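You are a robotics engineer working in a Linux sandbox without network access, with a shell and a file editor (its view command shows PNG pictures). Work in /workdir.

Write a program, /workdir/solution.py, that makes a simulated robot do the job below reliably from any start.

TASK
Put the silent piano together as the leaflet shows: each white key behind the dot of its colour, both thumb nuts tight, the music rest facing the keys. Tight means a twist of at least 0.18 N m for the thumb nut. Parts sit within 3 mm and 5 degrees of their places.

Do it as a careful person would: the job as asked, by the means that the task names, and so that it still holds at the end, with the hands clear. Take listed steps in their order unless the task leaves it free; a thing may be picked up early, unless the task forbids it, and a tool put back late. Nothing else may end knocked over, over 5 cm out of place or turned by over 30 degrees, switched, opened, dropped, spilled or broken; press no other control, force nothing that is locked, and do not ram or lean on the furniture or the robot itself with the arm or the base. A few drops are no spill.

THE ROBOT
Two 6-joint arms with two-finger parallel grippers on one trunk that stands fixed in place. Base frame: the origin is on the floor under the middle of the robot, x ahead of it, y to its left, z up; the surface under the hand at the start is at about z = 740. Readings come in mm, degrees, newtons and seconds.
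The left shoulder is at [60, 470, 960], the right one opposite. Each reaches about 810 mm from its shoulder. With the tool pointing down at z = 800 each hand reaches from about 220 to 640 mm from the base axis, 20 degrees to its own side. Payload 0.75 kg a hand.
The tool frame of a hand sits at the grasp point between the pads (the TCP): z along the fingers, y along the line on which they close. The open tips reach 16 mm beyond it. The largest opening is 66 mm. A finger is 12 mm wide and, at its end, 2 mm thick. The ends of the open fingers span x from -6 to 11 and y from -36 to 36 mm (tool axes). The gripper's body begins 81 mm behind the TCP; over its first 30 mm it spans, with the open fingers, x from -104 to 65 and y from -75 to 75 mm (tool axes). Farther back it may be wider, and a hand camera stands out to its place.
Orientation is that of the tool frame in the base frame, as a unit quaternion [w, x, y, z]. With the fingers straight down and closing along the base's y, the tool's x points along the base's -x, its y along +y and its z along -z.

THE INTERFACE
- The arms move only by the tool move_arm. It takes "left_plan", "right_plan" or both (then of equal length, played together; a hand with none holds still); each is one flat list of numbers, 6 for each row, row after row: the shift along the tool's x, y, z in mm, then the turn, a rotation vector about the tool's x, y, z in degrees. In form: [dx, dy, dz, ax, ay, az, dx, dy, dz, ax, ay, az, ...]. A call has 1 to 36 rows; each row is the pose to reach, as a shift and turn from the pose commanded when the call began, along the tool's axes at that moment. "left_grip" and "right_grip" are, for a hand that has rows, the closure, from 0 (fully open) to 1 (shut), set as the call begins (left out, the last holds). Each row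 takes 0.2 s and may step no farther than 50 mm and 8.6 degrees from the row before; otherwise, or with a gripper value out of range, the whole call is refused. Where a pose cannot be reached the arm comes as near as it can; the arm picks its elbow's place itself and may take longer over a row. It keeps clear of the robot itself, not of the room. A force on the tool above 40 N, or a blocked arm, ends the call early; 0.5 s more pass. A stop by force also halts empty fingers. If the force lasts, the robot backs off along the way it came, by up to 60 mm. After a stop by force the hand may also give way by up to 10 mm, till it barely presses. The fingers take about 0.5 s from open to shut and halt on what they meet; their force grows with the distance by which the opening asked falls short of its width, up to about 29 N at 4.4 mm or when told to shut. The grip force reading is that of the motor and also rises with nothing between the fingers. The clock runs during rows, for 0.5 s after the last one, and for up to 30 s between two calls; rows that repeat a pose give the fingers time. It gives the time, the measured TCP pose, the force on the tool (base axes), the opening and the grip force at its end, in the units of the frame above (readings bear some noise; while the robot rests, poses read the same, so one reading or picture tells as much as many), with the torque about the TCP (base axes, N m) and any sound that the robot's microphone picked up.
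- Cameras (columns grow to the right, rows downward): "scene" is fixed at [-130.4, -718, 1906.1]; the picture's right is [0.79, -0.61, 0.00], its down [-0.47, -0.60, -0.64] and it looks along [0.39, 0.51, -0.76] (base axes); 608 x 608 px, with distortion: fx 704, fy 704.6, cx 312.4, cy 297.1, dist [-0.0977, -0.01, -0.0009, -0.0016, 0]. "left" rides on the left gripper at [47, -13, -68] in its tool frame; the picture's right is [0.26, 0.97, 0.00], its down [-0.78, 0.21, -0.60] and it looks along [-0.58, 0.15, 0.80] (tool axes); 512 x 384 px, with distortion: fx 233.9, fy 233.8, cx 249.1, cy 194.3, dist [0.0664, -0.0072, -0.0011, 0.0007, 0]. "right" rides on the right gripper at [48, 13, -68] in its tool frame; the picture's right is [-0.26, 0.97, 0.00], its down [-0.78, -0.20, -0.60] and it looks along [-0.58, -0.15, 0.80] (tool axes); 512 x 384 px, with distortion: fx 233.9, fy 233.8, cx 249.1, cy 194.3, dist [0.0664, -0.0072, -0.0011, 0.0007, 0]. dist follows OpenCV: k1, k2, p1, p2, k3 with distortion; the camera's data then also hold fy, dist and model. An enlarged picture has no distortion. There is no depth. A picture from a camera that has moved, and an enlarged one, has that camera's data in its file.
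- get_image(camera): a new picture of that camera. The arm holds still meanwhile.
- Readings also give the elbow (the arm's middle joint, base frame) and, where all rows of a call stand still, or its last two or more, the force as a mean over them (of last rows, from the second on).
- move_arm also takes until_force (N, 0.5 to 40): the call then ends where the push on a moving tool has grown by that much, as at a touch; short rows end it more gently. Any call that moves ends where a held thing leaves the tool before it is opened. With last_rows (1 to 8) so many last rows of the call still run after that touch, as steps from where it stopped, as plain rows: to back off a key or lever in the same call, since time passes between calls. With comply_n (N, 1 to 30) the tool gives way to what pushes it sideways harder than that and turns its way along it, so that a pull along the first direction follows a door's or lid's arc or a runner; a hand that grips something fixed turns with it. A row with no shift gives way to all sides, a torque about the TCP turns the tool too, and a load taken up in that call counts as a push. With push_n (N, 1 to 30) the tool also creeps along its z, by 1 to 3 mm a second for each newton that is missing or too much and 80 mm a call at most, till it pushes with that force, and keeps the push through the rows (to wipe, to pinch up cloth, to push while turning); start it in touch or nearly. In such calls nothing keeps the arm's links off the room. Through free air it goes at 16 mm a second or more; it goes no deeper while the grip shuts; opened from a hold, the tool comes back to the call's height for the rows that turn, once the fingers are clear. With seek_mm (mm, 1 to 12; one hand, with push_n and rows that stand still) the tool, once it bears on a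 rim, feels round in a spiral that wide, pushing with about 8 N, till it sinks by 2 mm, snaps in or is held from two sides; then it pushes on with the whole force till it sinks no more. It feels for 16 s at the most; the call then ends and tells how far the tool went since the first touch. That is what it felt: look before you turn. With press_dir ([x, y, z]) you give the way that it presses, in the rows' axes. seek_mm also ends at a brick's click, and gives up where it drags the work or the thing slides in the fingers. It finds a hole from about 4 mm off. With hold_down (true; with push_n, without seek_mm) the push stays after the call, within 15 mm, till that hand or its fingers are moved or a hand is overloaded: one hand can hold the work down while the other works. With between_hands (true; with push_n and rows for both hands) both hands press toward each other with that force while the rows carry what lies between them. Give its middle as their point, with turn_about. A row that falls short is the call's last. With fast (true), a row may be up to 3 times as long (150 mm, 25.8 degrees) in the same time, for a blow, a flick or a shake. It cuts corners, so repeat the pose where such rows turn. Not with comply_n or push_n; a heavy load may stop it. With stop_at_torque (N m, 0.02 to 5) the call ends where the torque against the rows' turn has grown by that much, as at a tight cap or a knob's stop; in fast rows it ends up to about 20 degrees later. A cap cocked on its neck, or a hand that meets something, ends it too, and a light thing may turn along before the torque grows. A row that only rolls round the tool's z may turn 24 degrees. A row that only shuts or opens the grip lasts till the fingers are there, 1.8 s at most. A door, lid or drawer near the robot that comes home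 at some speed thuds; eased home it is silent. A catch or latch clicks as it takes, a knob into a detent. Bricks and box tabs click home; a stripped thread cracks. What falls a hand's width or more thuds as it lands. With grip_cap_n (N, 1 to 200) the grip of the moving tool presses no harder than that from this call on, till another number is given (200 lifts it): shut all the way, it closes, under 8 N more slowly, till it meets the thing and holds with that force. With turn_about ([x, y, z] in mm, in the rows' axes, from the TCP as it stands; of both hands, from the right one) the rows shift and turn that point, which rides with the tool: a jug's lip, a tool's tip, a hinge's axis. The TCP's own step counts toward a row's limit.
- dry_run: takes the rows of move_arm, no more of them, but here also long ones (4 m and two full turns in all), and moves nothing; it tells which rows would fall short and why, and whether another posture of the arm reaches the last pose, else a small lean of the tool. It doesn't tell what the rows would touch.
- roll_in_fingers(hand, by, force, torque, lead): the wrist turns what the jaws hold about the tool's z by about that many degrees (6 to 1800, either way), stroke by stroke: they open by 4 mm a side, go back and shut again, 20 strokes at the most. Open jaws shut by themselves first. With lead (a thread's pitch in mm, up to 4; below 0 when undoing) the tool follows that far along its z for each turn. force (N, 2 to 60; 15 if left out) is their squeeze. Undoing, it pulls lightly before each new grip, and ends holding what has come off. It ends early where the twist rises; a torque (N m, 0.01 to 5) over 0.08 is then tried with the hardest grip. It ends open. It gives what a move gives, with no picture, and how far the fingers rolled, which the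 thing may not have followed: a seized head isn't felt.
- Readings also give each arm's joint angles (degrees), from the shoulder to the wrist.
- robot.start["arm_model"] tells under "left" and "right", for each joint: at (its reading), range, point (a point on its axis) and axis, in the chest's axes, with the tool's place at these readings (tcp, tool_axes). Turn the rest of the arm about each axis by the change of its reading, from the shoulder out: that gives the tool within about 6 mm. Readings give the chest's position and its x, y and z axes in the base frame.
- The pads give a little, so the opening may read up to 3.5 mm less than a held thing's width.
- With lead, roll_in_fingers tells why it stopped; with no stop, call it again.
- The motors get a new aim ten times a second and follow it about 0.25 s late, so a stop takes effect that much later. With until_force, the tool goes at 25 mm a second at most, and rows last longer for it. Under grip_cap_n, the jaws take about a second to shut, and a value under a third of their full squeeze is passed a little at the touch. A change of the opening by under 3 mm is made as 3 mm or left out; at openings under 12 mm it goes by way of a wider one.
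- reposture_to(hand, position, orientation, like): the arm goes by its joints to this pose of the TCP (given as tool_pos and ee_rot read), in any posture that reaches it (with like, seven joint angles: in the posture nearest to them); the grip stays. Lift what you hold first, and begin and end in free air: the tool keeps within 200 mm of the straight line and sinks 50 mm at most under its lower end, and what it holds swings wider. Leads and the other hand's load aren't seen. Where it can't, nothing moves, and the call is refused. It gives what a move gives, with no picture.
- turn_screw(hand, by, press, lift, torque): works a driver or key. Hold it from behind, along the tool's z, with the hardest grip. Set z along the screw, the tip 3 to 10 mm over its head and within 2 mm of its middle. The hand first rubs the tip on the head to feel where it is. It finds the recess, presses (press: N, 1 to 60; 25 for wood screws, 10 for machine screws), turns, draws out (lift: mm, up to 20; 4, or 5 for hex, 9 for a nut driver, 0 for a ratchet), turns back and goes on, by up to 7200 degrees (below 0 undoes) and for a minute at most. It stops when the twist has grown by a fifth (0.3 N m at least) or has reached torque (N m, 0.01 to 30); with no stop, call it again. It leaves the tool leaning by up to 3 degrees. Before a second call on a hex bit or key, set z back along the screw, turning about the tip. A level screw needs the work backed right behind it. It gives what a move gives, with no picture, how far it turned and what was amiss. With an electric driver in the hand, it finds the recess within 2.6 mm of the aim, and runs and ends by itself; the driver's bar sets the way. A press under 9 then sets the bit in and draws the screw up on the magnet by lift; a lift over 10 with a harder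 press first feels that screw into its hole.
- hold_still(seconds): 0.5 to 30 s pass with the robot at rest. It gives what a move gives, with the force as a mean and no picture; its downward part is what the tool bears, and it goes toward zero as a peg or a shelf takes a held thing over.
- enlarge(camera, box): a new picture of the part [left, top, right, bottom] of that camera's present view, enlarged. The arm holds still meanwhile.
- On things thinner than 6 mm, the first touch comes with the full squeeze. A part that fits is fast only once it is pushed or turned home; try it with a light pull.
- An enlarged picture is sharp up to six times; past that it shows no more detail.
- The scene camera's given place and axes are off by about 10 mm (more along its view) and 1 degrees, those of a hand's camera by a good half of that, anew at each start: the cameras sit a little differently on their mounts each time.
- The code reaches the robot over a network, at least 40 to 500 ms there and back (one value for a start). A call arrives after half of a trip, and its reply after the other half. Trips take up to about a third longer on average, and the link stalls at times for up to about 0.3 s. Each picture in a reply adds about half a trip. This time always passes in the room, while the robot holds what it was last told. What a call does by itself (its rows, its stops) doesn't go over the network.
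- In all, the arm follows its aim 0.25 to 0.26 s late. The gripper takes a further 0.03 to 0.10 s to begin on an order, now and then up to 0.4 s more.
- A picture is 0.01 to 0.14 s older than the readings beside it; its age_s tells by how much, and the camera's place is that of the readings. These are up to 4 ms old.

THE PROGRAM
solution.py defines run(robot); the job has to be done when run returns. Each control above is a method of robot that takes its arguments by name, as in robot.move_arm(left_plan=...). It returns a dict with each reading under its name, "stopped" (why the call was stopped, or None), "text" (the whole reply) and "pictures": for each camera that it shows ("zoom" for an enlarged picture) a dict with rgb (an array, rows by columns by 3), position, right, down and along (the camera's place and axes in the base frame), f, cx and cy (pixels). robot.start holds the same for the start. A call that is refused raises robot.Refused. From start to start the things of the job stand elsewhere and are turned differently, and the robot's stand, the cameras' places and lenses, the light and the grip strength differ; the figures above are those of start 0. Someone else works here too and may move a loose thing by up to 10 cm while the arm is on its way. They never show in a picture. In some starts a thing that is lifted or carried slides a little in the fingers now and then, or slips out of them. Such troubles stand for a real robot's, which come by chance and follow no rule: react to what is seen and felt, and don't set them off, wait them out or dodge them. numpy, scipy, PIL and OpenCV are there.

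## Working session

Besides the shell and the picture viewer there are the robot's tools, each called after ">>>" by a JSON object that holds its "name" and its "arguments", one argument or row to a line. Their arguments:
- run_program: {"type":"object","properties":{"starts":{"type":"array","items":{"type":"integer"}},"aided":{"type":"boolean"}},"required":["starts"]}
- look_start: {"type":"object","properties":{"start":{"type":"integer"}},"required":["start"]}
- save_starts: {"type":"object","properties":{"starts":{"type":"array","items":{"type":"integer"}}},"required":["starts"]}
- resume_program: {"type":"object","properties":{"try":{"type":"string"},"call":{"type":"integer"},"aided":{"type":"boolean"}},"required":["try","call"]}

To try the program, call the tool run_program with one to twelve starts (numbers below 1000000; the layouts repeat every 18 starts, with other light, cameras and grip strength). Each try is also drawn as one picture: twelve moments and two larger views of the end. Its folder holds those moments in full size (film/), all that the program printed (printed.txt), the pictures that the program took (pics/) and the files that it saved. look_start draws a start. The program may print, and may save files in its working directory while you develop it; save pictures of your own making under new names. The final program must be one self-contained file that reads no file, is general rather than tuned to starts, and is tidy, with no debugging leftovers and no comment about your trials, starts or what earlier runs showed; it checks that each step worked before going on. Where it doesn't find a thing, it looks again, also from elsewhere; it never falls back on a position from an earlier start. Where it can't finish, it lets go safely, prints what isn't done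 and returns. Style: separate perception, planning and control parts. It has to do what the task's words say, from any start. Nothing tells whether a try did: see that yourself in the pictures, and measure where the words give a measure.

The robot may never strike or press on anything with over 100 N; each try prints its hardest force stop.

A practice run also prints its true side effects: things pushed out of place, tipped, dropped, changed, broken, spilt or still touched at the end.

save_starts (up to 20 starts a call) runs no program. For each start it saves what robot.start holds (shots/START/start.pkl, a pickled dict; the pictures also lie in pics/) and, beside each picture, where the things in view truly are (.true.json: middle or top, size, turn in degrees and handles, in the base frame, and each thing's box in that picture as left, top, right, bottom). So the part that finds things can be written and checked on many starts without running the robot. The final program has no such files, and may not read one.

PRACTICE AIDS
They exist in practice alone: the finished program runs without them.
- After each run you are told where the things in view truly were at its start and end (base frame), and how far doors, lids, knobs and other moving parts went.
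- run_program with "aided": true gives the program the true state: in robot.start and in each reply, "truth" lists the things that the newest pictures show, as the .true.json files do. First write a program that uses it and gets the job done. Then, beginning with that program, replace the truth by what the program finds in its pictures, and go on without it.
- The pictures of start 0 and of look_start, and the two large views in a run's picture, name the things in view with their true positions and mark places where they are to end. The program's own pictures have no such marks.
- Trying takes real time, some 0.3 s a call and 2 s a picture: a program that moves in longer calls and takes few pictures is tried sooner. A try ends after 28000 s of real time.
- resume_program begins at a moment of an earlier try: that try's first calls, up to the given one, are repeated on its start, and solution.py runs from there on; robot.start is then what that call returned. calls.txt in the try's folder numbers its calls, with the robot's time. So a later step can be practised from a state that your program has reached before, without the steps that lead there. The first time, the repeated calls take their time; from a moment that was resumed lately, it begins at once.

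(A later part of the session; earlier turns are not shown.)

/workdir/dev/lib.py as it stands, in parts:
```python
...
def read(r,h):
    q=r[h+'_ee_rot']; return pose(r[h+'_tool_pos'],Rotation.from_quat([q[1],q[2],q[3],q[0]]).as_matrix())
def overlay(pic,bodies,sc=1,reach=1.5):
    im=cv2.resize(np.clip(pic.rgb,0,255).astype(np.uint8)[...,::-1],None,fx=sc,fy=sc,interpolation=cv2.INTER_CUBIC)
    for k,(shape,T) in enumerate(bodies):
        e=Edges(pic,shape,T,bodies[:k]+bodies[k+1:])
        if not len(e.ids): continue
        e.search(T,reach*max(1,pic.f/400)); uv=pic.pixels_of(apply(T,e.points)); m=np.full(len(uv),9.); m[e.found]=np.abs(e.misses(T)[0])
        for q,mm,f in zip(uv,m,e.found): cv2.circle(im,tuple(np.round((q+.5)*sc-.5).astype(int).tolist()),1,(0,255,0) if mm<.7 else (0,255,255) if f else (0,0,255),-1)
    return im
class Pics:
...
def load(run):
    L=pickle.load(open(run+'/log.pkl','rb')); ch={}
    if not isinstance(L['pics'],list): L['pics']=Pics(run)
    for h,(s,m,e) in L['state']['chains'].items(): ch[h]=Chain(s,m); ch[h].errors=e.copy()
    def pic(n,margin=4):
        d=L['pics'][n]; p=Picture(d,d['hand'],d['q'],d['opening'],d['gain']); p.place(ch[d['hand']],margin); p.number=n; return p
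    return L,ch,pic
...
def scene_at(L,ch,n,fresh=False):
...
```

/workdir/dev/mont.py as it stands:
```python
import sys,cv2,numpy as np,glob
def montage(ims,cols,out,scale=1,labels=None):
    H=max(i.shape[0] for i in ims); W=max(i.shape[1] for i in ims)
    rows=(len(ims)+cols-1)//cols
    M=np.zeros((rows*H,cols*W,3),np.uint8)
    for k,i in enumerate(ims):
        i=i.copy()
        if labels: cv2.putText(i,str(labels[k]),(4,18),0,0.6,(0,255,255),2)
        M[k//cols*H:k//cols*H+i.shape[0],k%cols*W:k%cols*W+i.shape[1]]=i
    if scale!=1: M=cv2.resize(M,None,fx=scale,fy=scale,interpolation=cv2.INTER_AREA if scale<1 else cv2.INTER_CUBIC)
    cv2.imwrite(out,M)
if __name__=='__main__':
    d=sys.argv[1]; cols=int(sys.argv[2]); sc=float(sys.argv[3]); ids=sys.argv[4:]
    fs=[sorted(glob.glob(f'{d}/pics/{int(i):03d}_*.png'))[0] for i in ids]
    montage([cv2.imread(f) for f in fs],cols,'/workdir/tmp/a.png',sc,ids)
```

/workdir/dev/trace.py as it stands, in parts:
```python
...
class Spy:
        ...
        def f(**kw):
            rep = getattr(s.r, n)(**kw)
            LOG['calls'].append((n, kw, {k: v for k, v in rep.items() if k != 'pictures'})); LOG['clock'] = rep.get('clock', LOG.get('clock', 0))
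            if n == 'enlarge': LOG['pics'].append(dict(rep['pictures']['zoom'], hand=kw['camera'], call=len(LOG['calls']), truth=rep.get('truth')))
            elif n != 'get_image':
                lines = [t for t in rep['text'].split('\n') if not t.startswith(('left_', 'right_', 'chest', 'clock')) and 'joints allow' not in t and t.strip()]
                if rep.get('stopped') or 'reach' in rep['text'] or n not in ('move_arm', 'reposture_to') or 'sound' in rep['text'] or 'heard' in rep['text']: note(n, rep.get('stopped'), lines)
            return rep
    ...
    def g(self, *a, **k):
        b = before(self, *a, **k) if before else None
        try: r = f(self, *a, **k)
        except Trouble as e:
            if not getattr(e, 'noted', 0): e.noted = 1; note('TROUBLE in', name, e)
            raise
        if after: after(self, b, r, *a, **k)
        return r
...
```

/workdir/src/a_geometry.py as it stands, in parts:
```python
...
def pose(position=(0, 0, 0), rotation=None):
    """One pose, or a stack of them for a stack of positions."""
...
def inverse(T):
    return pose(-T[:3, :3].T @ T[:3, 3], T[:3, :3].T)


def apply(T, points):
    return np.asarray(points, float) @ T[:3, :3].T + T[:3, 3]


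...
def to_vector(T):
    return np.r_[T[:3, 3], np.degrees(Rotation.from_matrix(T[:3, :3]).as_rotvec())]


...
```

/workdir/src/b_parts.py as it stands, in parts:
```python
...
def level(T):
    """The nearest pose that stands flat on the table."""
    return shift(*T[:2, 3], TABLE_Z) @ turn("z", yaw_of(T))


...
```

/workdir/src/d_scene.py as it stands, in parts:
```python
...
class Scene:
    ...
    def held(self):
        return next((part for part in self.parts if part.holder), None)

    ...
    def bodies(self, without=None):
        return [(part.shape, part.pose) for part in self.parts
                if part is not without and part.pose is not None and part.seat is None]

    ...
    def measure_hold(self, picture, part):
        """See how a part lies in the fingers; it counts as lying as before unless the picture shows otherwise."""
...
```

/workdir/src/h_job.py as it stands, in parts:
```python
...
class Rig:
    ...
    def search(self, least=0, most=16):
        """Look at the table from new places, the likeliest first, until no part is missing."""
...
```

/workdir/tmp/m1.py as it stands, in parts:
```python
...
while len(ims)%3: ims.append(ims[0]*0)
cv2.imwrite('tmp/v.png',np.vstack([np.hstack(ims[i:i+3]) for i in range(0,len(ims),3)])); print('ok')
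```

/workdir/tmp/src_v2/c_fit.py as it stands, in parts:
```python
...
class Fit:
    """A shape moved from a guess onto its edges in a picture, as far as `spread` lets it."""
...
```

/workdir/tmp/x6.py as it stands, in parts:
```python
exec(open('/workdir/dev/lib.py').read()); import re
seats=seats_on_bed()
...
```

```bash
cd /workdir; cat > tmp/x7.py <<'EOF'
import pickle,numpy as np,re
from scipy.optimize import least_squares
np.set_printoptions(precision=3,suppress=True,linewidth=200)
S=pickle.load(open('tmp/seq.pkl','rb')); D=[]
for s,seqs in S.items():
  E={}
  for l in open(f'runs/014_start{s}/notes.txt'):
    if ' ease ' in l: g=re.findall(r'\[([^\]]*)\]',l); E[int(g[0].split()[0])]=[np.array(x.split(),float) for x in g[1:]]
  for h,seq in seqs.items():
    for k,c in enumerate(seq):
        if c['call'] in E and np.isfinite(c['cmd']).all() and np.abs(E[c['call']][1]).max()<1.2: D.append(dict(c,run=f'{s}{h[0]}',q0=seq[k-1]['q'],cart=E[c['call']][0],dq=E[c['call']][1],dir=E[c['call']][2],held=c['grip']>10))
print(len(D),'cart rms',np.sqrt(np.mean([d['cart']**2 for d in D],0)),'dq rms',np.sqrt(np.mean([d['dq']**2 for d in D],0)))
runs=sorted({d['run'] for d in D}); R=np.array([runs.index(d['run']) for d in D]); n=max(len(d['cmd']) for d in D)
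for j in range(6):
    U=np.array([np.r_[np.full(n-len(d['cmd']),d['cmd'][0,j]),d['cmd'][:,j]] for d in D]); q0,q,t,held,dr=(np.array([f(d) for d in D]) for f in (lambda d:d['q0'][j],lambda d:d['q'][j],lambda d:d['tau'][j],lambda d:d['held'],lambda d:d['dir'][j]))
    def res(p):
        sag=p[0]+p[1]*t+p[4]*held; f=p[2]+p[3]*np.abs(t)
        if len(p)>5: sag=sag+p[5:5+len(runs)][R]; f=f+p[5+len(runs):][R]
        x=q0.copy(); f=np.maximum(f,0.01)
        for u in U.T: x=np.clip(x,u+sag-f,u+sag+f)
        return np.r_[q-x,p[1]*.02,p[3]*.05,p[5:]*1.0]
    r=least_squares(res,[0,0.1,0.2,0,0],loss='soft_l1',f_scale=0.15); r2=least_squares(res,np.r_[r.x,np.zeros(2*len(runs))],loss='soft_l1',f_scale=0.15)
    print('J',j+1,r2.x[:5],'tau',t.min().round(2),t.max().round(2),'rms global %.2f per-run %.2f'%(r.fun[:len(D)].std(),r2.fun[:len(D)].std()),'sd sag %.2f fric %.2f'%(r2.x[5:5+len(runs)].std(),r2.x[5+len(runs):].std()),'dir+',(dr>0).mean().round(2), 'mean dq +/-',np.mean([d['dq'][j] for d in D if d['dir'][j]>0]).round(2),np.mean([d['dq'][j] for d in D if d['dir'][j]<0] or [0]).round(2))
    if j==2:
        mv=np.abs(U[:,-1]-U[:,-4]); 
        for a,b in ((0,.15),(.15,.4),(.4,.8),(.8,9)): m=(mv>=a)&(mv<b); print('    last move',a,b,m.sum(),'res rms %.2f'%r2.fun[:len(D)][m].std(),'dq rms %.2f'%np.sqrt(np.mean([d['dq'][j]**2 for d,x in zip(D,m) if x])), 'res*dir %.2f'%(r2.fun[:len(D)]*dr)[m].mean())
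EOF
python3 tmp/x7.py
```

```text
640 cart rms [0.972 0.877 1.562 0.23  0.245 0.163] dq rms [0.085 0.182 0.284 0.258 0.296 0.281]
J 1 [ 0.006  0.     0.165 -0.    -0.027] tau 0.0 0.0 rms global 0.10 per-run 0.08 sd sag 0.04 fric 0.04 dir+ 0.67 mean dq +/- -0.0 0.01
J 2 [0.03  0.07  0.154 0.002 0.069] tau 2.48 9.23 rms global 0.23 per-run 0.19 sd sag 0.06 fric 0.06 dir+ 1.0 mean dq +/- 0.0 0.0
J 3 [ 0.024  0.129  0.297 -0.027 -0.039] tau 0.93 3.57 rms global 0.32 per-run 0.27 sd sag 0.10 fric 0.08 dir+ 0.83 mean dq +/- 0.02 -0.12
    last move 0 0.15 243 res rms 0.19 dq rms 0.25 res*dir 0.03
    last move 0.15 0.4 199 res rms 0.26 dq rms 0.26 res*dir -0.00
    last move 0.4 0.8 148 res rms 0.37 dq rms 0.35 res*dir 0.03
    last move 0.8 9 50 res rms 0.24 dq rms 0.28 res*dir -0.04
J 4 [0.041 0.573 0.166 0.134 0.011] tau -0.42 0.43 rms global 0.26 per-run 0.24 sd sag 0.08 fric 0.07 dir+ 0.5 mean dq +/- 0.01 0.0
J 5 [ 0.16   0.34  -0.081  0.826 -0.007] tau -0.44 0.33 rms global 0.27 per-run 0.25 sd sag 0.09 fric 0.04 dir+ 0.0 mean dq +/- 0.42 -0.01
J 6 [-0.003  1.315  0.158  0.154 -0.031] tau -0.0 0.01 rms global 0.28 per-run 0.26 sd sag 0.09 fric 0.06 dir+ 0.49 mean dq +/- 0.0 -0.02
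```

```bash
cd /workdir; for s in 1 5 2 7 9 11; do echo "== $s"; grep -m1 -B6 "key bed isn't" runs/014_start$s/notes.txt | cut -c1-170; done
```

```text
== 1
[434 921]   offsets [-0.76 -0.25 34.6  -0.7  -0.25 34.31]
[435 924]   ease [ 1.03  0.09  0.15  0.16  0.03 -0.21] dq [-0.09  0.21 -0.44  0.15  0.18  0.07] [-1  1  1 -1 -1  1]
[436 927]   ease [-0.84 -0.2  -0.89  0.02  0.33 -0.26] dq [-0.02  0.1  -0.06  0.18  0.24  0.17] [-1  1  1 -1 -1  1]
[437 930]   ease [ 1.37 -1.16  1.48  0.07 -0.36 -0.04] dq [-0.12 -0.27  0.28 -0.15 -0.35 -0.01] [-1  1  1 -1 -1  1]
[438 933]   ease [-0.48 -1.69 -3.88 -0.47  0.28  0.09] dq [-0.04  0.37 -0.   -0.23  0.11 -0.08] [-1  1  1 -1 -1  1]
[439 933]   hold pic 141 [ 0.01  0.   -0.15 -0.09 -0.04 -0.02] n36 s1.00 d0.33
[439 933] TROUBLE in confirm the key bed isn't where it was
== 5
[277 617]   hold pic 94 [ 0.1   0.17 -0.19 -0.19  0.03 -0.07] n68 s0.63 d0.32 n66 s0.63 d0.85 n66 s0.63 d0.85 n66 s0.63 d0.85 n63 s0.59 d0.86 n66 s0.63 d0.85 n66 s0.63 d0
[277 617]   bed pic 94 [-0.15 -0.11  0.21  0.11  0.05 -0.1 ] n325 s0.79 d0.13
[277 617]   offsets [ 0.14 -1.66 33.97  0.   -1.66 33.62]
[278 621]   ease [ 1.2   0.11  1.72  0.12 -0.38 -0.18] dq [-0.   -0.13 -0.02 -0.31 -0.13  0.39] [-1  1  1 -1 -1  1]
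[279 637]   ease [ 0.62 -0.09  0.63 -0.2  -0.26 -0.14] dq [ 0.08  0.04 -0.13 -0.46  0.15  0.42] [-1  1  1 -1 -1  1]
[280 637]   hold pic 95 [-0.01 -0.06  0.05 -0.34  0.02 -0.1 ] n68 s0.70 d0.31 n68 s0.70 d0.83 n68 s0.70 d0.83 n68 s0.70 d0.83 - n68 s0.70 d0.84 n66 s0.70 d0.83 n67 s0.70 
[280 637] TROUBLE in confirm the key bed isn't where it was
== 2
[841 2541]   hold pic 309 [ 0.07 -0.07  0.02 -0.14  0.1   0.  ] n32 s0.91 d0.49
[841 2541]   bed pic 309 [-0.66 -0.53 -0.25  0.17 -0.04 -0.14] n255 s0.59 d0.52
[841 2541]   offsets [ 0.45  0.04 26.33]
[842 2545]   ease [ 0.88  0.14  0.7   0.03 -0.03 -0.1 ] dq [-0.04  0.16 -0.45 -0.    0.24  0.07] [ 1  1  1  1 -1 -1]
[843 2547]   ease [ 0.25  0.59  0.62  0.15 -0.33 -0.13] dq [ 0.07 -0.25  0.4  -0.1  -0.51  0.19] [ 1  1  1  1 -1 -1]
[844 2547]   hold pic 310 [ 0.08 -0.02 -0.   -0.05  0.04  0.  ] n35 s1.00 d0.49
[844 2547] TROUBLE in confirm the key bed isn't where it was
== 7
[595 1402]   offsets [-3.1   1.74 26.47]
[596 1405]   ease [ 0.59  1.92  0.64  0.09 -0.23  0.02] dq [ 0.14  0.23 -0.51 -0.14 -0.01  0.18] [-1  1  1  1 -1 -1]
[597 1407]   ease [ 0.3  -0.25 -3.14 -0.04  0.05 -0.01] dq [-0.04  0.33 -0.05  0.09 -0.2  -0.14] [-1  1  1  1 -1 -1]
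[598 1410]   ease [-0.54  1.11  0.41 -0.04 -0.07  0.25] dq [ 0.1   0.05 -0.19 -0.04  0.14 -0.11] [-1  1  1  1 -1 -1]
[599 1412]   ease [ 0.51  1.41 -0.42  0.3  -0.08 -0.13] dq [ 0.05  0.2  -0.19  0.23 -0.26  0.03] [-1  1  1  1 -1 -1]
[600 1412]   hold pic 181 [-0.06 -0.07 -0.05  0.02 -0.04  0.  ] n30 s1.00 d0.66
[600 1412] TROUBLE in confirm the key bed isn't where it was
== 9
[522 1181]   ease [ 0.52  0.19  1.21  0.03 -0.03  0.16] dq [-0.01  0.02 -0.28  0.01  0.22 -0.18] [ 1  1  1 -1 -1  1]
[523 1181]   hold pic 164 [ 0.03  0.02  0.07 -0.08  0.05  0.  ] n34 s0.97 d0.44
[523 1181]   bed pic 164 [ 0.09 -0.09  0.23 -0.05 -0.05 -0.06] n185 s0.56 d0.17
[523 1181]   offsets [ 0.21  0.54 13.21]
[523 1181] SCREW start stroke 300.0 end -310.0 tilt 0
[525 1184]   hold pic 165 [-0.17 -0.29  0.29 -0.11  0.06 -0.  ] n35 s0.97 d0.45
[525 1184] TROUBLE in confirm the key bed isn't where it was
== 11
[426 958]   confirm thumb nut pic 141 [ 0.63 -0.64  0.03  0.    0.    0.  ] n54 s1.00 d0.30
[427 961]   ease [-0.03 -0.83 -0.94  0.03 -0.05  0.02] dq [-0.12  0.1   0.16 -0.01 -0.31 -0.13] [ 1  1  1  1 -1 -1]
[428 962]   grip 0.0 -> 24.3
[430 964]   hold pic 142 [-0.58 -0.23  0.3   0.04  0.09  0.01] n36 s1.00 d0.44
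[430 964] INSERT thumb nut [109.  43.  57.] lift 0.7 q [  41.   32.   92.   -1.   56. -152.]
[432 967]   hold pic 143 [-0.   -0.1   0.07  0.01  0.14  0.01] n36 s1.00 d0.44
[432 967] TROUBLE in confirm the key bed isn't where it was
```

```bash
cd /workdir; cat > tmp/v4.py <<'EOF'
exec(open('/workdir/dev/lib.py').read())
ims=[]; Z=1.0
for a in sys.argv[1:]:
    run,n=a.split(':'); n=int(n); L,ch,pic=load('runs/'+run); sc=scene_at(L,ch,n); p=pic(n); P=sc.held()
    if P: sc.measure_hold(p,P)
    im=overlay(p,sc.bodies(),Z); cs,_=cv2.findContours(cv2.resize(p.blind.astype(np.uint8),None,fx=Z,fy=Z),cv2.RETR_LIST,cv2.CHAIN_APPROX_SIMPLE); cv2.drawContours(im,cs,-1,(255,0,255),1); cv2.putText(im,a,(5,18),0,0.55,(0,255,255),1); ims.append(im)
while len(ims)%3: ims.append(ims[0]*0)
cv2.imwrite('tmp/v.png',np.vstack([np.hstack(ims[i:i+3]) for i in range(0,len(ims),3)])); print('ok')
EOF
python3 tmp/v4.py 014_start1:141 014_start5:95 014_start2:310 014_start7:181 014_start9:165 014_start11:143
```

```text
ok
```

View /workdir/tmp/v.png

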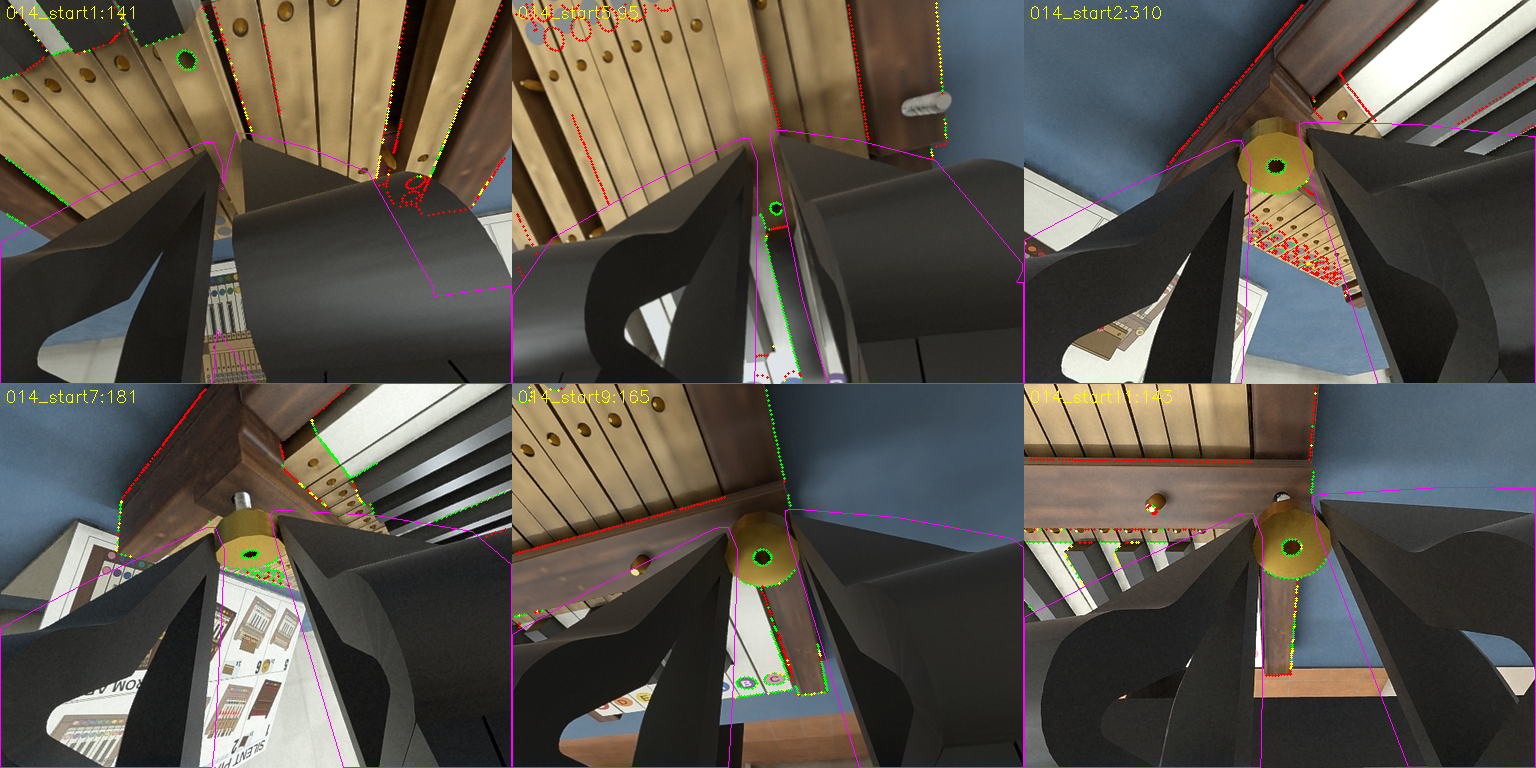

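```bash
cd /workdir; cat > tmp/v9.py <<'EOF'
exec(open('/workdir/dev/lib.py').read())
ims=[]
for a in sys.argv[1:]:
    run,n,x,y=a.split(':'); n,x,y=int(n),int(x),int(y); L,ch,pic=load('runs/'+run); sc=scene_at(L,ch,n); p=pic(n); P=sc.held()
    if P: sc.measure_hold(p,P)
    f=Fit(p,sc.bed.shape,level(sc.bed.pose),sc.AT_REST,sc.bodies(sc.bed),None,(8.,4.,2.,1.5)); print(a,f.count,round(f.share,2),to_vector(inverse(sc.bed.pose)@f.pose),'camera in bed',apply(inverse(f.pose),p.pose[:3,3])); sc.bed.pose=f.pose
    p.rgb=255*(np.clip(p.rgb,0,255)/255)**0.7; im=overlay(p,sc.bodies(),3); ims.append(im[3*y:3*y+480,3*x:3*x+760])
cv2.imwrite('tmp/v.png',np.vstack([np.hstack(ims[i:i+2]) for i in range(0,len(ims),2)])); print('ok')
EOF
python3 tmp/v9.py 014_start2:310:100:0 014_start7:181:100:0 014_start9:165:80:60 014_start11:143:90:30
```

```text
014_start2:310:100:0 216 0.47 [-0.43  2.    1.08  0.23  0.07 -0.25] camera in bed [145.55   8.24 148.6 ]
014_start7:181:100:0 163 0.37 [-0.12 -0.21  0.   -0.01 -0.01  0.1 ] camera in bed [170.3   -7.94 124.4 ]
014_start9:165:80:60 159 0.42 [ 0.04 -0.05 -0.47 -0.03  0.05  0.07] camera in bed [120.43  85.82 149.  ]
014_start11:143:90:30 96 0.36 [ 0.99  0.33  0.59  0.02  0.08 -0.08] camera in bed [103.69  81.56 163.96]
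ok
```

```bash
cd /workdir; for s in 4 7; do echo == $s; sed -n '/SCREW start/,$p' runs/014_start$s/notes.txt | grep -E "twist|SCREW|on stud|TROUBLE|SEATED|stopped|INSERT" | sed -E 's/move_arm stopped (in row [0-9]+).*/stopped \1/' | cut -c1-150 | head -48; done
```

```text
== 4
[476 865] SCREW start stroke 300.0 end -297.5 tilt 0
[478 867]   on stud [0.3  0.03 6.72]
[480 876]   twist -297.5 stop False turned -297 from [-0.94  0.06  0.16] dragged [ 0.48 -1.03 -0.95] pull [0. 0. 0.] h 6.5
[481 876]   on stud [ 0.49 -0.23  5.16]
[491 891]   twist -300.0 stop False turned -300 from [-0.94  0.02 -1.25] dragged [ 0.49 -1.06 -0.69] pull [0. 0. 0.] h 6.2
[503 907]   twist -300.0 stop False turned -300 from [ 0.34  0.14 -1.13] dragged [ 0.03 -0.1  -0.95] pull [-0.26  0.51 -0.07] h 5.1
[515 923]   twist -300.0 stop False turned -300 from [-0.51 -0.03 -0.85] dragged [ 0.24 -0.62 -0.95] pull [-0.27  0.55 -0.02] h 4.1
[527 939]   twist -300.0 stop False turned -300 from [ 0.21 -0.02  0.39] dragged [ 0.1   0.06 -1.06] pull [-0.4   0.84  0.04] h 3.2
[536 958]   twist -300.0 stop False turned -300 from [-0.    0.01 -0.01] dragged [ 0.21 -0.46 -1.16] pull [-0.46  0.8   0.16] h 2.3
[545 976]   twist -300.0 stop False turned -300 from [-0.57  0.14 -0.38] dragged [ 0.52 -0.92 -1.19] pull [-0.55  1.02  0.32] h 1.5
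[553 990] stopped in row 17
[553 990]   twist -300.0 stop True turned -124 from [ 0.7  -0.37 -0.97] dragged [-0.72 -0.19 -0.44] pull [-0.81  1.46  0.5 ] h 0.7
[562 1002] stopped in row 3
[562 1002]   twist -300.0 stop True turned -7 from [0.49 0.26 0.29] dragged [ 1.15 -0.37 -0.28] pull [-0.81  1.46  0.5 ] h 0.4
[569 1010] stopped in row 3
[569 1010]   twist -300.0 stop True turned -6 from [-1.    0.25 -2.28] dragged [ 0.03  0.07 -0.02] pull [-0.81  1.46  0.5 ] h 0.4
[572 1014] SEATED thumb nut
[579 1024] INSERT thumb nut [-109.   43.   57.] lift 0.0 q [ 37.  59.  43.  19.  60. -52.]
[584 1035] SCREW start stroke 90.0 end -82.5 tilt -26
[586 1037]   on stud [-0.28  0.53  6.62]
[587 1040]   twist -82.5 stop False turned -82 from [ 0.51 -0.49  0.21] dragged [-0.01 -0.62  0.08] pull [0. 0. 0.] h 6.5
[588 1040]   on stud [-0.8  -0.21  5.68]
[596 1054]   twist -90.0 stop False turned -90 from [0.87 0.11 1.56] dragged [ 0.4  -0.55  0.22] pull [0. 0. 0.] h 6.5
[602 1065]   twist -90.0 stop False turned -90 from [ 0.2  -0.72 -1.56] dragged [-0.17  0.29 -0.26] pull [-0.11  0.28 -0.23] h 6.2
[608 1077]   twist -90.0 stop False turned -90 from [ 0.15 -0.17 -0.82] dragged [ 0.34 -0.23  0.01] pull [ 0.04  0.14 -0.23] h 6.0
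[614 1089]   twist -90.0 stop False turned -90 from [-0.44  0.26 -1.36] dragged [ 0.53 -0.68 -0.32] pull [-0.03  0.27 -0.36] h 5.8
[620 1100]   twist -90.0 stop False turned -90 from [ 0.72 -1.4   0.25] dragged [-0.84  1.23 -0.48] pull [-0.19  0.62 -0.32] h 5.5
[626 1110]   twist -90.0 stop False turned -90 from [ 0.84  1.71 -0.39] dragged [ 1.35 -2.02  0.01] pull [ 0.43  0.02 -0.21] h 5.2
[636 1126]   twist -90.0 stop False turned -90 from [ 0.26 -0.17 -0.74] dragged [-0.04 -0.14 -0.07] pull [-0.09  1.03 -0.34] h 4.9
[644 1138]   twist -90.0 stop False turned -90 from [-0.76  0.9  -1.8 ] dragged [ 0.76 -1.22 -0.07] pull [ 0.09  1.1  -0.43] h 4.7
[652 1152]   twist -90.0 stop False turned -91 from [ 0.12 -0.84 -2.42] dragged [-0.26  0.39 -0.43] pull [-0.12  1.72 -0.52] h 4.4
[660 1165]   twist -90.0 stop False turned -90 from [ 0.2  -0.48 -2.18] dragged [ 0.11  0.39 -0.28] pull [ 0.31  1.51 -0.43] h 4.2
[668 1178]   twist -90.0 stop False turned -90 from [ 0.04 -1.21 -1.98] dragged [-0.57  0.61 -0.23] pull [ 0.6   1.3  -0.41] h 4.0
[674 1190]   twist -90.0 stop False turned -90 from [-0.36  0.61 -0.18] dragged [ 0.64 -0.67 -0.7 ] pull [ 1.22  0.96 -0.43] h 3.7
[680 1200]   twist -90.0 stop False turned -90 from [ 0.63  0.26 -1.09] dragged [ 0.78 -0.62 -0.37] pull [ 1.24  1.29 -0.2 ] h 3.4
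[686 1210]   twist -90.0 stop False turned -90 from [ 0.15 -0.7  -2.27] dragged [-0.28  0.5  -0.26] pull [ 1.28  1.57 -0.14] h 3.1
[692 1222]   twist -90.0 stop False turned -91 from [ 0.44  0.25 -0.23] dragged [ 0.97 -0.45 -0.35] pull [ 1.81  1.28 -0.14] h 2.9
[698 1232]   twist -90.0 stop False turned -91 from [-0.03  0.65 -0.13] dragged [ 1.   -1.19 -0.48] pull [ 1.73  1.47 -0.09] h 2.6
[708 1248]   twist -90.0 stop False turned -91 from [-0.73 -0.02 -1.11] dragged [ 0.3  -0.28 -0.41] pull [1.62 2.01 0.03] h 2.4
[718 1263]   twist -90.0 stop False turned -91 from [0.82 0.28 1.75] dragged [ 0.57 -0.36 -0.37] pull [1.91 2.1  0.11] h 2.0
[726 1276]   twist -90.0 stop False turned -90 from [0.07 0.11 0.19] dragged [ 0.55 -0.3  -0.58] pull [2.12 2.25 0.16] h 1.8
[732 1286]   twist -90.0 stop False turned -91 from [ 0.15 -1.01 -1.42] dragged [ 0.14  1.19 -0.56] pull [2.35 2.37 0.33] h 1.5
[740 1299]   twist -90.0 stop False turned -91 from [0.52 0.28 0.39] dragged [ 0.65 -0.25 -0.47] pull [2.78 1.71 0.48] h 1.3
[748 1312]   twist -90.0 stop False turned -91 from [-0.65 -0.86 -0.74] dragged [ 0.31  1.09 -0.45] pull [2.95 1.75 0.59] h 1.0
[754 1324]   twist -90.0 stop False turned -90 from [ 0.45  0.34 -0.9 ] dragged [ 4.16 -1.05  0.02] pull [3.3  1.11 0.69] h 0.8
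[762 1336] stopped in row 3
[762 1336]   twist -90.0 stop True turned -12 from [ 0.08  0.54 -0.07] dragged [0.1  1.75 0.15] pull [1.72 1.45 0.56] h 0.6
[769 1343] stopped in row 3
== 7
[411 984] SCREW start stroke 150.0 end -110.0 tilt -8
[413 986]   on stud [ 0.35 -0.38  6.22]
[414 991]   twist -110.0 stop False turned -110 from [ 1.28  0.18 -1.54] dragged [-0.84 -0.93 -0.24] pull [0. 0. 0.] h 6.5
[415 991]   on stud [-0.14  0.35  7.05]
[421 1008]   twist -150.0 stop False turned -150 from [-0.45  0.   -0.37] dragged [-0.06 -0.4  -0.29] pull [0. 0. 0.] h 6.4
[429 1023] TROUBLE in regrip the fingers didn't get around the thumb nut
[440 1043]   twist -150.0 stop False turned -150 from [-0.38 -0.72 -0.84] dragged [ 0.41  0.37 -0.36] pull [-0.1   0.19 -0.06] h 5.8
[448 1062]   twist -150.0 stop False turned -150 from [1.11 0.56 1.53] dragged [-1.37 -2.31 -0.67] pull [-0.43 -0.02 -0.09] h 5.4
[454 1077]   twist -150.0 stop False turned -150 from [-1.41 -0.67 -2.33] dragged [ 0.99  2.   -0.27] pull [0.1  1.16 0.03] h 5.0
[462 1096]   twist -150.0 stop False turned -150 from [-0.14 -0.44 -0.69] dragged [-0.12 -0.25 -0.36] pull [-0.61  0.21 -0.04] h 4.6
[468 1111]   twist -150.0 stop False turned -150 from [-0.15  1.59 -0.45] dragged [-1.42 -2.47 -0.41] pull [-0.77  0.37 -0.07] h 4.2
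[474 1126]   twist -150.0 stop False turned -150 from [-1.09 -0.57 -1.72] dragged [ 0.89  1.76 -0.32] pull [-0.36  1.72 -0.07] h 3.8
[480 1142]   twist -150.0 stop False turned -150 from [0.36 0.84 1.3 ] dragged [-1.24 -2.69 -0.42] pull [-1.04  0.94 -0.12] h 3.3
[490 1164]   twist -150.0 stop False turned -150 from [-0.34  1.16 -0.76] dragged [-1.31 -2.15  0.05] pull [-0.68  2.33 -0.11] h 2.9
[500 1186]   twist -150.0 stop False turned -150 from [-0.94  0.5  -2.03] dragged [-0.26 -0.5  -0.46] pull [-0.35  3.51 -0.35] h 2.5
[506 1201]   twist -150.0 stop False turned -150 from [-0.42  1.13 -3.04] dragged [-1.37 -1.69 -0.06] pull [-0.48  3.83 -0.32] h 2.1
[512 1217]   twist -150.0 stop False turned -150 from [-0.83  0.03 -1.06] dragged [-0.05  0.17 -0.35] pull [-0.07  4.   -0.5 ] h 1.6
[518 1232]   twist -150.0 stop False turned -150 from [-0.04 -0.05 -0.68] dragged [-0.47 -0.61  0.09] pull [-0.26  3.96 -0.54] h 1.2
[528 1255]   twist -150.0 stop False turned -148 from [0.35 0.01 0.82] dragged [ 0.46  3.65 -0.55] pull [-0.22  4.   -0.79] h 0.8
[536 1275]   twist -150.0 stop False turned -148 from [-0.09  0.49 -1.29] dragged [ 0.01  1.8  -0.33] pull [-0.64  2.18 -0.72] h 0.6
[544 1296]   twist -150.0 stop False turned -147 from [ 0.73  0.71 -0.79] dragged [-0.74  0.63  0.38] pull [-0.87  1.32 -0.76] h 0.4
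[552 1317]   twist -150.0 stop False turned -148 from [ 0.05 -0.68 -0.24] dragged [ 0.52  1.93 -0.89] pull [-0.72  1.06 -1.16] h 0.3
[560 1338]   twist -150.0 stop False turned -148 from [ 1.23  0.8  -2.04] dragged [-0.29  0.81  0.65] pull [-1.24  0.12 -0.92] h 0.4
[568 1353] stopped in row 3
[568 1353]   twist -150.0 stop True turned -3 from [ 2.13 -0.31 -0.67] dragged [ 0.19  0.33 -0.01] pull [-1.27 -0.22 -1.45] h 0.4
[574 1361] stopped in row 3
[574 1361]   twist -150.0 stop True turned -2 from [-0.63  0.3   0.3 ] dragged [0.05 0.04 0.14] pull [-1.27 -0.22 -1.45] h 0.4
[582 1373] stopped in row 3
[582 1373]   twist -150.0 stop True turned -2 from [-0.25  0.28 -1.92] dragged [-0.02  0.15  0.  ] pull [-1.27 -0.22 -1.45] h 0.4
[585 1377] SEATED thumb nut
[593 1396] INSERT thumb nut [109.  43.  57.] lift 0.0 q [ 34.  57.  49.  19.  48. -39.]
[600 1412] TROUBLE in confirm the key bed isn't where it was
[620 1465] INSERT thumb nut [109.  43.  57.] lift 0.0 q [ 34.  57.  49.  19.  49. -38.]
[625 1477] TROUBLE in confirm the key bed isn't where it was
[644 1528] INSERT thumb nut [109.  43.  57.] lift 0.2 q [ 34.  58.  48.  19.  49. -38.]
[646 1535] TROUBLE in confirm the key bed isn't where it was
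[663 1579] INSERT thumb nut [109.  43.  57.] lift 0.0 q [ 34.  58.  48.  19.  50. -38.]
[665 1586] TROUBLE in confirm the key bed isn't where it was
[682 1630] INSERT thumb nut [109.  43.  57.] lift 0.0 q [ 34.  57.  48.  19.  50. -38.]
[684 1635] TROUBLE in confirm the key bed isn't where it was
[702 1682] INSERT thumb nut [109.  43.  57.] lift 0.0 q [ 34.  58.  48.  18.  50. -38.]
[704 1686] TROUBLE in confirm the key bed isn't where it was
[722 1734] INSERT thumb nut [109.  43.  57.] lift 0.0 q [ 34.  58.  48.  18.  49. -37.]
[724 1739] TROUBLE in confirm the key bed isn't where it was
[741 1780] INSERT thumb nut [109.  43.  57.] lift 0.0 q [ 34.  58.  48.  19.  49. -38.]
[743 1785] TROUBLE in confirm the key bed isn't where it was
[760 1828] INSERT thumb nut [109.  43.  57.] lift 0.0 q [ 33.  55.  56.  27.  41. -46.]
[766 1842] TROUBLE in confirm the key bed isn't where it was
```

View /workdir/tmp/v.png

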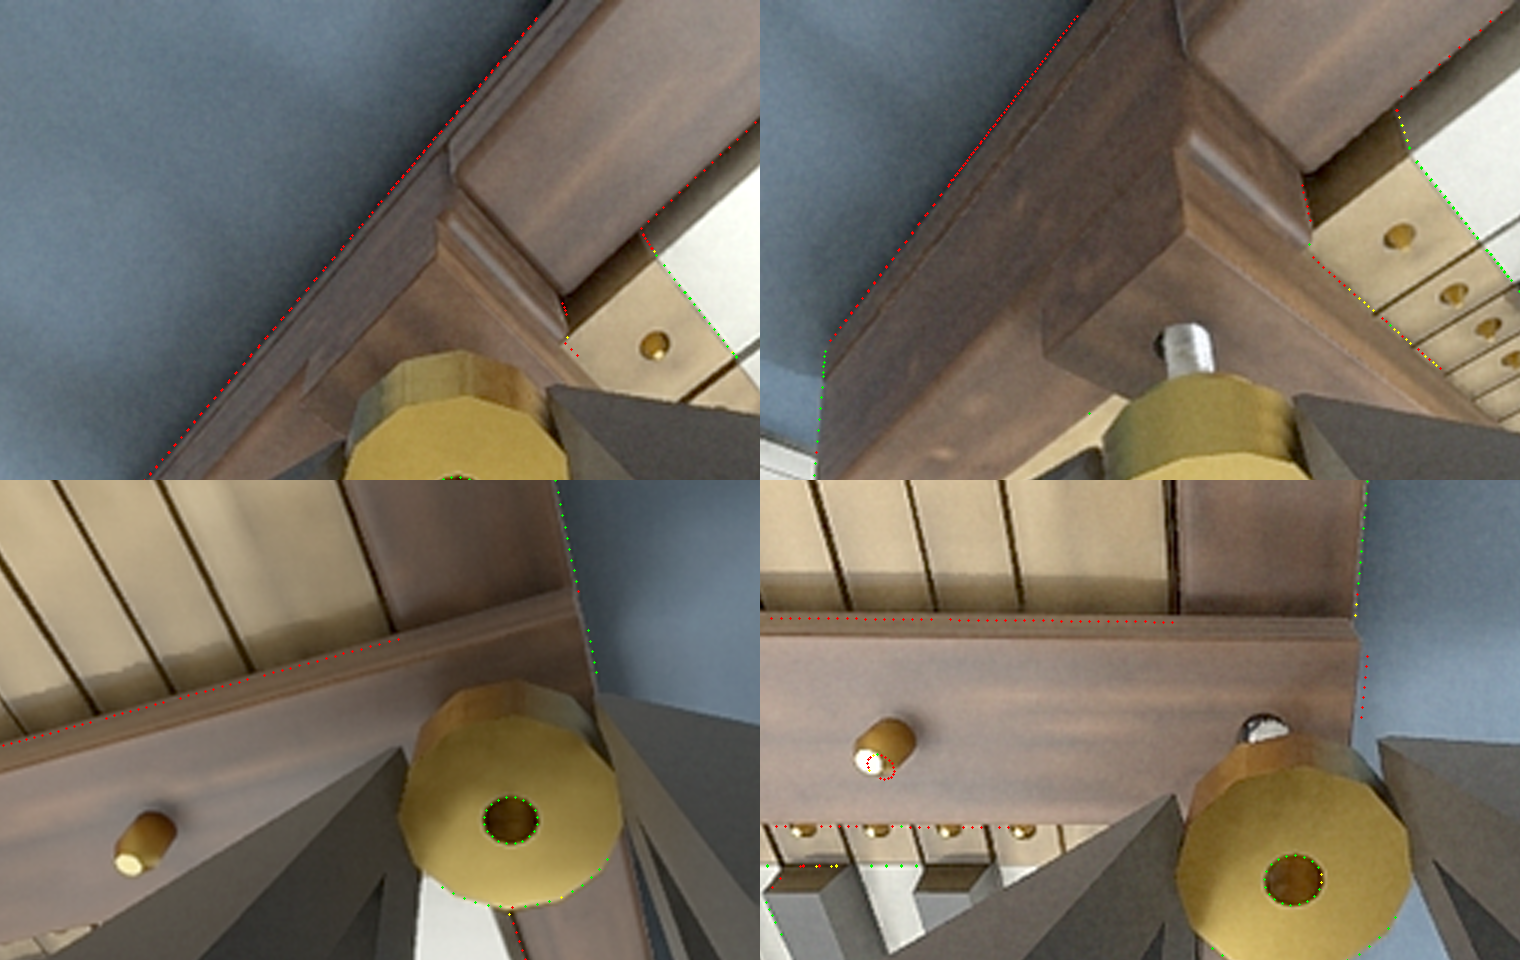

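```bash
cd /workdir; sed -n '/^\[3[0-9][0-9] 7[12][0-9]\]/,$p' runs/014_start2/notes.txt | grep -v -E "ease|bed pic|offsets" | cut -c1-150 | head -34; python3 - <<'EOF'
import pickle,numpy as np
L=pickle.load(open('runs/014_start7/log.pkl','rb'))
for i,(n,kw,r) in enumerate(L['calls']):
    if 'stop_at_torque' in kw and i>490: print(i+1,r['right_moment'],r['right_contact_force'],r['right_grip_width'],r['right_gripper_force'],r['stopped'])
L=pickle.load(open('runs/014_start4/log.pkl','rb'))
for i,(n,kw,r) in enumerate(L['calls']):
    if 'stop_at_torque' in kw and (535<i<575 or i>735): print(i+1,r['right_moment'],r['right_contact_force'],r['right_grip_width'],r['right_gripper_force'],r['stopped'])
print([t for t in L['calls'][552][2]['text'].split('\n') if not t.startswith(('left_','right_','chest'))])
EOF
```

```text
500 [0.01, 0.0, -0.01] [0.0, -0.4, 0.5] 19.2 0.0 None
506 [-0.01, -0.01, 0.01] [-0.6, -0.8, 0.6] 19.2 0.0 None
512 [-0.03, -0.02, 0.0] [0.8, 0.2, -0.4] 19.2 0.0 None
518 [0.01, 0.02, -0.01] [0.3, -0.1, -0.7] 19.2 0.2 None
528 [0.03, 0.0, -0.03] [-0.1, 0.7, 0.7] 19.2 0.1 None
536 [-0.01, 0.0, 0.01] [0.9, 0.2, 0.7] 19.2 0.0 None
544 [-0.03, -0.01, 0.0] [1.5, -0.4, -0.2] 19.2 0.0 None
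552 [-0.03, 0.01, 0.0] [-0.4, -0.1, 1.0] 19.2 0.1 None
560 [-0.04, -0.04, -0.04] [0.7, 0.8, 0.1] 19.2 0.1 None
568 [-0.03, 0.0, 0.0] [-0.2, 0.3, -0.4] 19.2 0.1 stopped in row 3 (left hand): the torque grew by the amount asked; the commanded pose is now the measured one
574 [0.0, -0.03, 0.01] [-0.1, 0.2, 0.2] 19.2 0.1 stopped in row 3 (left hand): the torque grew by the amount asked; the commanded pose is now the measured one
582 [0.0, -0.01, 0.02] [-0.5, 0.0, 0.0] 19.2 0.1 stopped in row 3 (left hand): the torque grew by the amount asked; the commanded pose is now the measured one
544 [0.04, -0.35, 0.02] [-9.9, -5.3, 2.2] 24.6 33.3 None
545 [-0.08, -0.15, 0.07] [-1.2, -2.4, 5.7] 24.5 32.9 None
553 [-0.17, 0.18, -0.22] [2.5, 1.0, 1.3] 24.2 32.9 stopped in row 17 (right hand): the torque grew by the amount asked; the commanded pose is now the measured one
562 [-0.18, 0.31, -0.17] [10.5, 5.2, 1.5] 24.3 32.5 stopped in row 3 (right hand): the torque grew by the amount asked; the commanded pose is now the measured one
569 [-0.21, 0.29, -0.16] [4.0, 2.2, 0.4] 24.3 32.7 stopped in row 3 (right hand): the torque grew by the amount asked; the commanded pose is now the measured one
740 [0.48, 0.08, 0.1] [-19.7, -20.9, 2.9] 24.3 33.0 None
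748 [0.03, 0.44, -0.09] [-1.5, -0.6, 3.5] 24.3 33.1 None
754 [0.4, -0.11, 0.24] [-15.8, -19.2, -1.9] 24.6 33.0 None
762 [0.13, -0.31, -0.21] [-15.5, -10.4, -3.5] 24.3 32.8 stopped in row 3 (right hand): the torque grew by the amount asked; the commanded pose is now the measured one
769 [0.16, -0.28, -0.18] [-14.3, -10.9, -2.8] 24.5 32.5 stopped in row 3 (right hand): the torque grew by the amount asked; the commanded pose is now the measured one
778 [0.18, -0.15, 0.28] [-12.2, -16.6, -0.1] 24.8 33.0 None
784 [0.36, -0.06, 0.3] [-14.2, -17.7, 0.8] 24.8 32.9 None
790 [0.19, -0.28, -0.2] [-14.0, -10.1, -4.1] 24.5 32.9 stopped in row 3 (right hand): the torque grew by the amount asked; the commanded pose is now the measured one
797 [0.18, -0.29, -0.2] [-14.1, -10.9, -3.0] 24.3 32.9 stopped in row 3 (right hand): the torque grew by the amount asked; the commanded pose is now the measured one
804 [0.19, -0.28, -0.17] [-14.3, -9.3, -2.9] 24.5 32.5 stopped in row 3 (right hand): the torque grew by the amount asked; the commanded pose is now the measured one
['clock: 989.7', "right joints allow a turn about the tool's z of: [200.0, -140.0]", 'stopped in row 17 (right hand): the torque grew by the amount asked; the commanded pose is now the measured one']
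```

```bash
cd /workdir; grep -A34 "left the tool" runs/014_start2/notes.txt | grep -v -E "ease|bed pic|offsets" | cut -c1-130 | awk 'NR<5 || NR%2==0' | head -20; python3 - <<'EOF'
import pickle,numpy as np
L=pickle.load(open('runs/014_start7/log.pkl','rb'))
for i,(n,kw,r) in enumerate(L['calls']):
    if 'stop_at_torque' in kw and i>490: print(i+1,r['left_moment'],r['left_contact_force'],r['left_grip_width'],r['left_gripper_force'],bool(r['stopped']),len(kw['left_plan'])//6)
EOF
ls runs/014_start0/pics | tail -3; python3 - <<'EOF'
import cv2,glob,numpy as np,pickle
f0=sorted(glob.glob('/workdir/runs/014_start0/pics/*zoom*.png')); f3=sorted(glob.glob('/workdir/runs/014_start3/pics/*zoom*.png'))
import re
n=[int(re.search(r'pic (\d+)',l)[1]) for l in open('/workdir/runs/014_start2/notes.txt') if 'look' in l and int(l.split()[1][:-1])>729][:8]; print(n,len(f0),len(f3))
ims=[cv2.imread(f) for f in (f0[-1],f0[-2],f3[-1],f3[-6])]+[pickle.load(open('/workdir/runs/014_start2/p/%d.pkl'%k,'rb'))['rgb'][...,::-1] for k in (n[0],n[-1])]
ims=[cv2.resize(np.ascontiguousarray(i),(512,384)) for i in ims]; cv2.imwrite('/workdir/tmp/v.png',np.vstack([np.hstack(ims[:3]),np.hstack(ims[3:])]))
EOF
```

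```text
[279 729] move_arm stopped in row 20 (right hand): the held thing left the tool; the commanded pose is now the measured one ['stop
[279 729] TROUBLE in set_down the right arm was stopped in row 20 (right hand): the held thing left the tool; the commanded pose i
[279 729] RECOVER
[281 732]   grip 0.0 -> 0.0
[286 746] look right pic 96 doubt 0.41 missing ['black']
[290 762] look right pic 98 doubt 0.41 missing ['black']
[292 767] FETCH black key left 0,-72/22 yaw90 cost 1.8 at [341.4  -69.49] 
[295 779] RECOVER
[301 797] look right pic 102 doubt 0.41 missing ['black']
[305 812] look right pic 104 doubt 0.41 missing ['black']
[310 830] look left pic 106 doubt 0.41 missing ['black']
[313 843]   confirm black key pic 107 [ 0.03  0.21 -0.08 -0.02  0.04 -0.11] - - n171 s0.96 d0.13
[317 850]   hold pic 108 [ 0.35  0.77 -0.05  0.11  0.06  0.08] n147 s0.95 d0.13
[320 860]   grip 19.4 -> 19.2
[322 862] FETCH black key right 0,-24/30 yaw90 cost 1.4 at [ 484.02 -391.69] 
[326 870]   grip 0.0 -> 11.6
[328 872] INSERT black key [-3.36 20.   23.5 ] lift 7.8 q [  57.   59.   51.  -29.   55. -109.]
500 [-0.11, -0.19, 0.06] [-17.2, 8.5, 0.1] 24.5 27.1 False 20
506 [-0.03, -0.44, 0.05] [-16.8, 7.8, 0.1] 24.5 27.3 False 20
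512 [-0.31, -0.41, 0.03] [-18.2, 9.1, 0.7] 24.5 27.2 False 20
518 [-0.06, -0.47, 0.02] [-16.8, 7.5, -0.6] 24.5 26.8 False 20
528 [0.01, -0.34, 0.33] [-20.0, 9.4, 3.3] 24.5 26.9 False 19
536 [-0.17, -0.3, 0.38] [-18.8, 8.4, 2.1] 24.5 26.4 False 19
544 [0.05, -0.22, 0.4] [-14.8, 7.7, 1.4] 24.5 26.7 False 20
552 [0.02, -0.21, 0.37] [-18.7, 10.4, 2.5] 24.5 27.0 False 20
560 [0.0, -0.27, 0.27] [-9.4, 5.3, 0.8] 24.5 26.5 False 19
568 [-0.13, -0.14, -0.07] [-16.4, 10.7, -4.2] 24.5 27.2 True 19
574 [-0.24, -0.14, -0.19] [-17.9, 12.5, -2.0] 24.5 26.8 True 20
582 [-0.16, -0.2, -0.12] [-16.7, 12.5, -4.2] 24.5 27.0 True 20
548_zoom.png
551_zoom.json
551_zoom.png
[95, 96, 97, 98, 99, 101, 102, 103] 171 95
```

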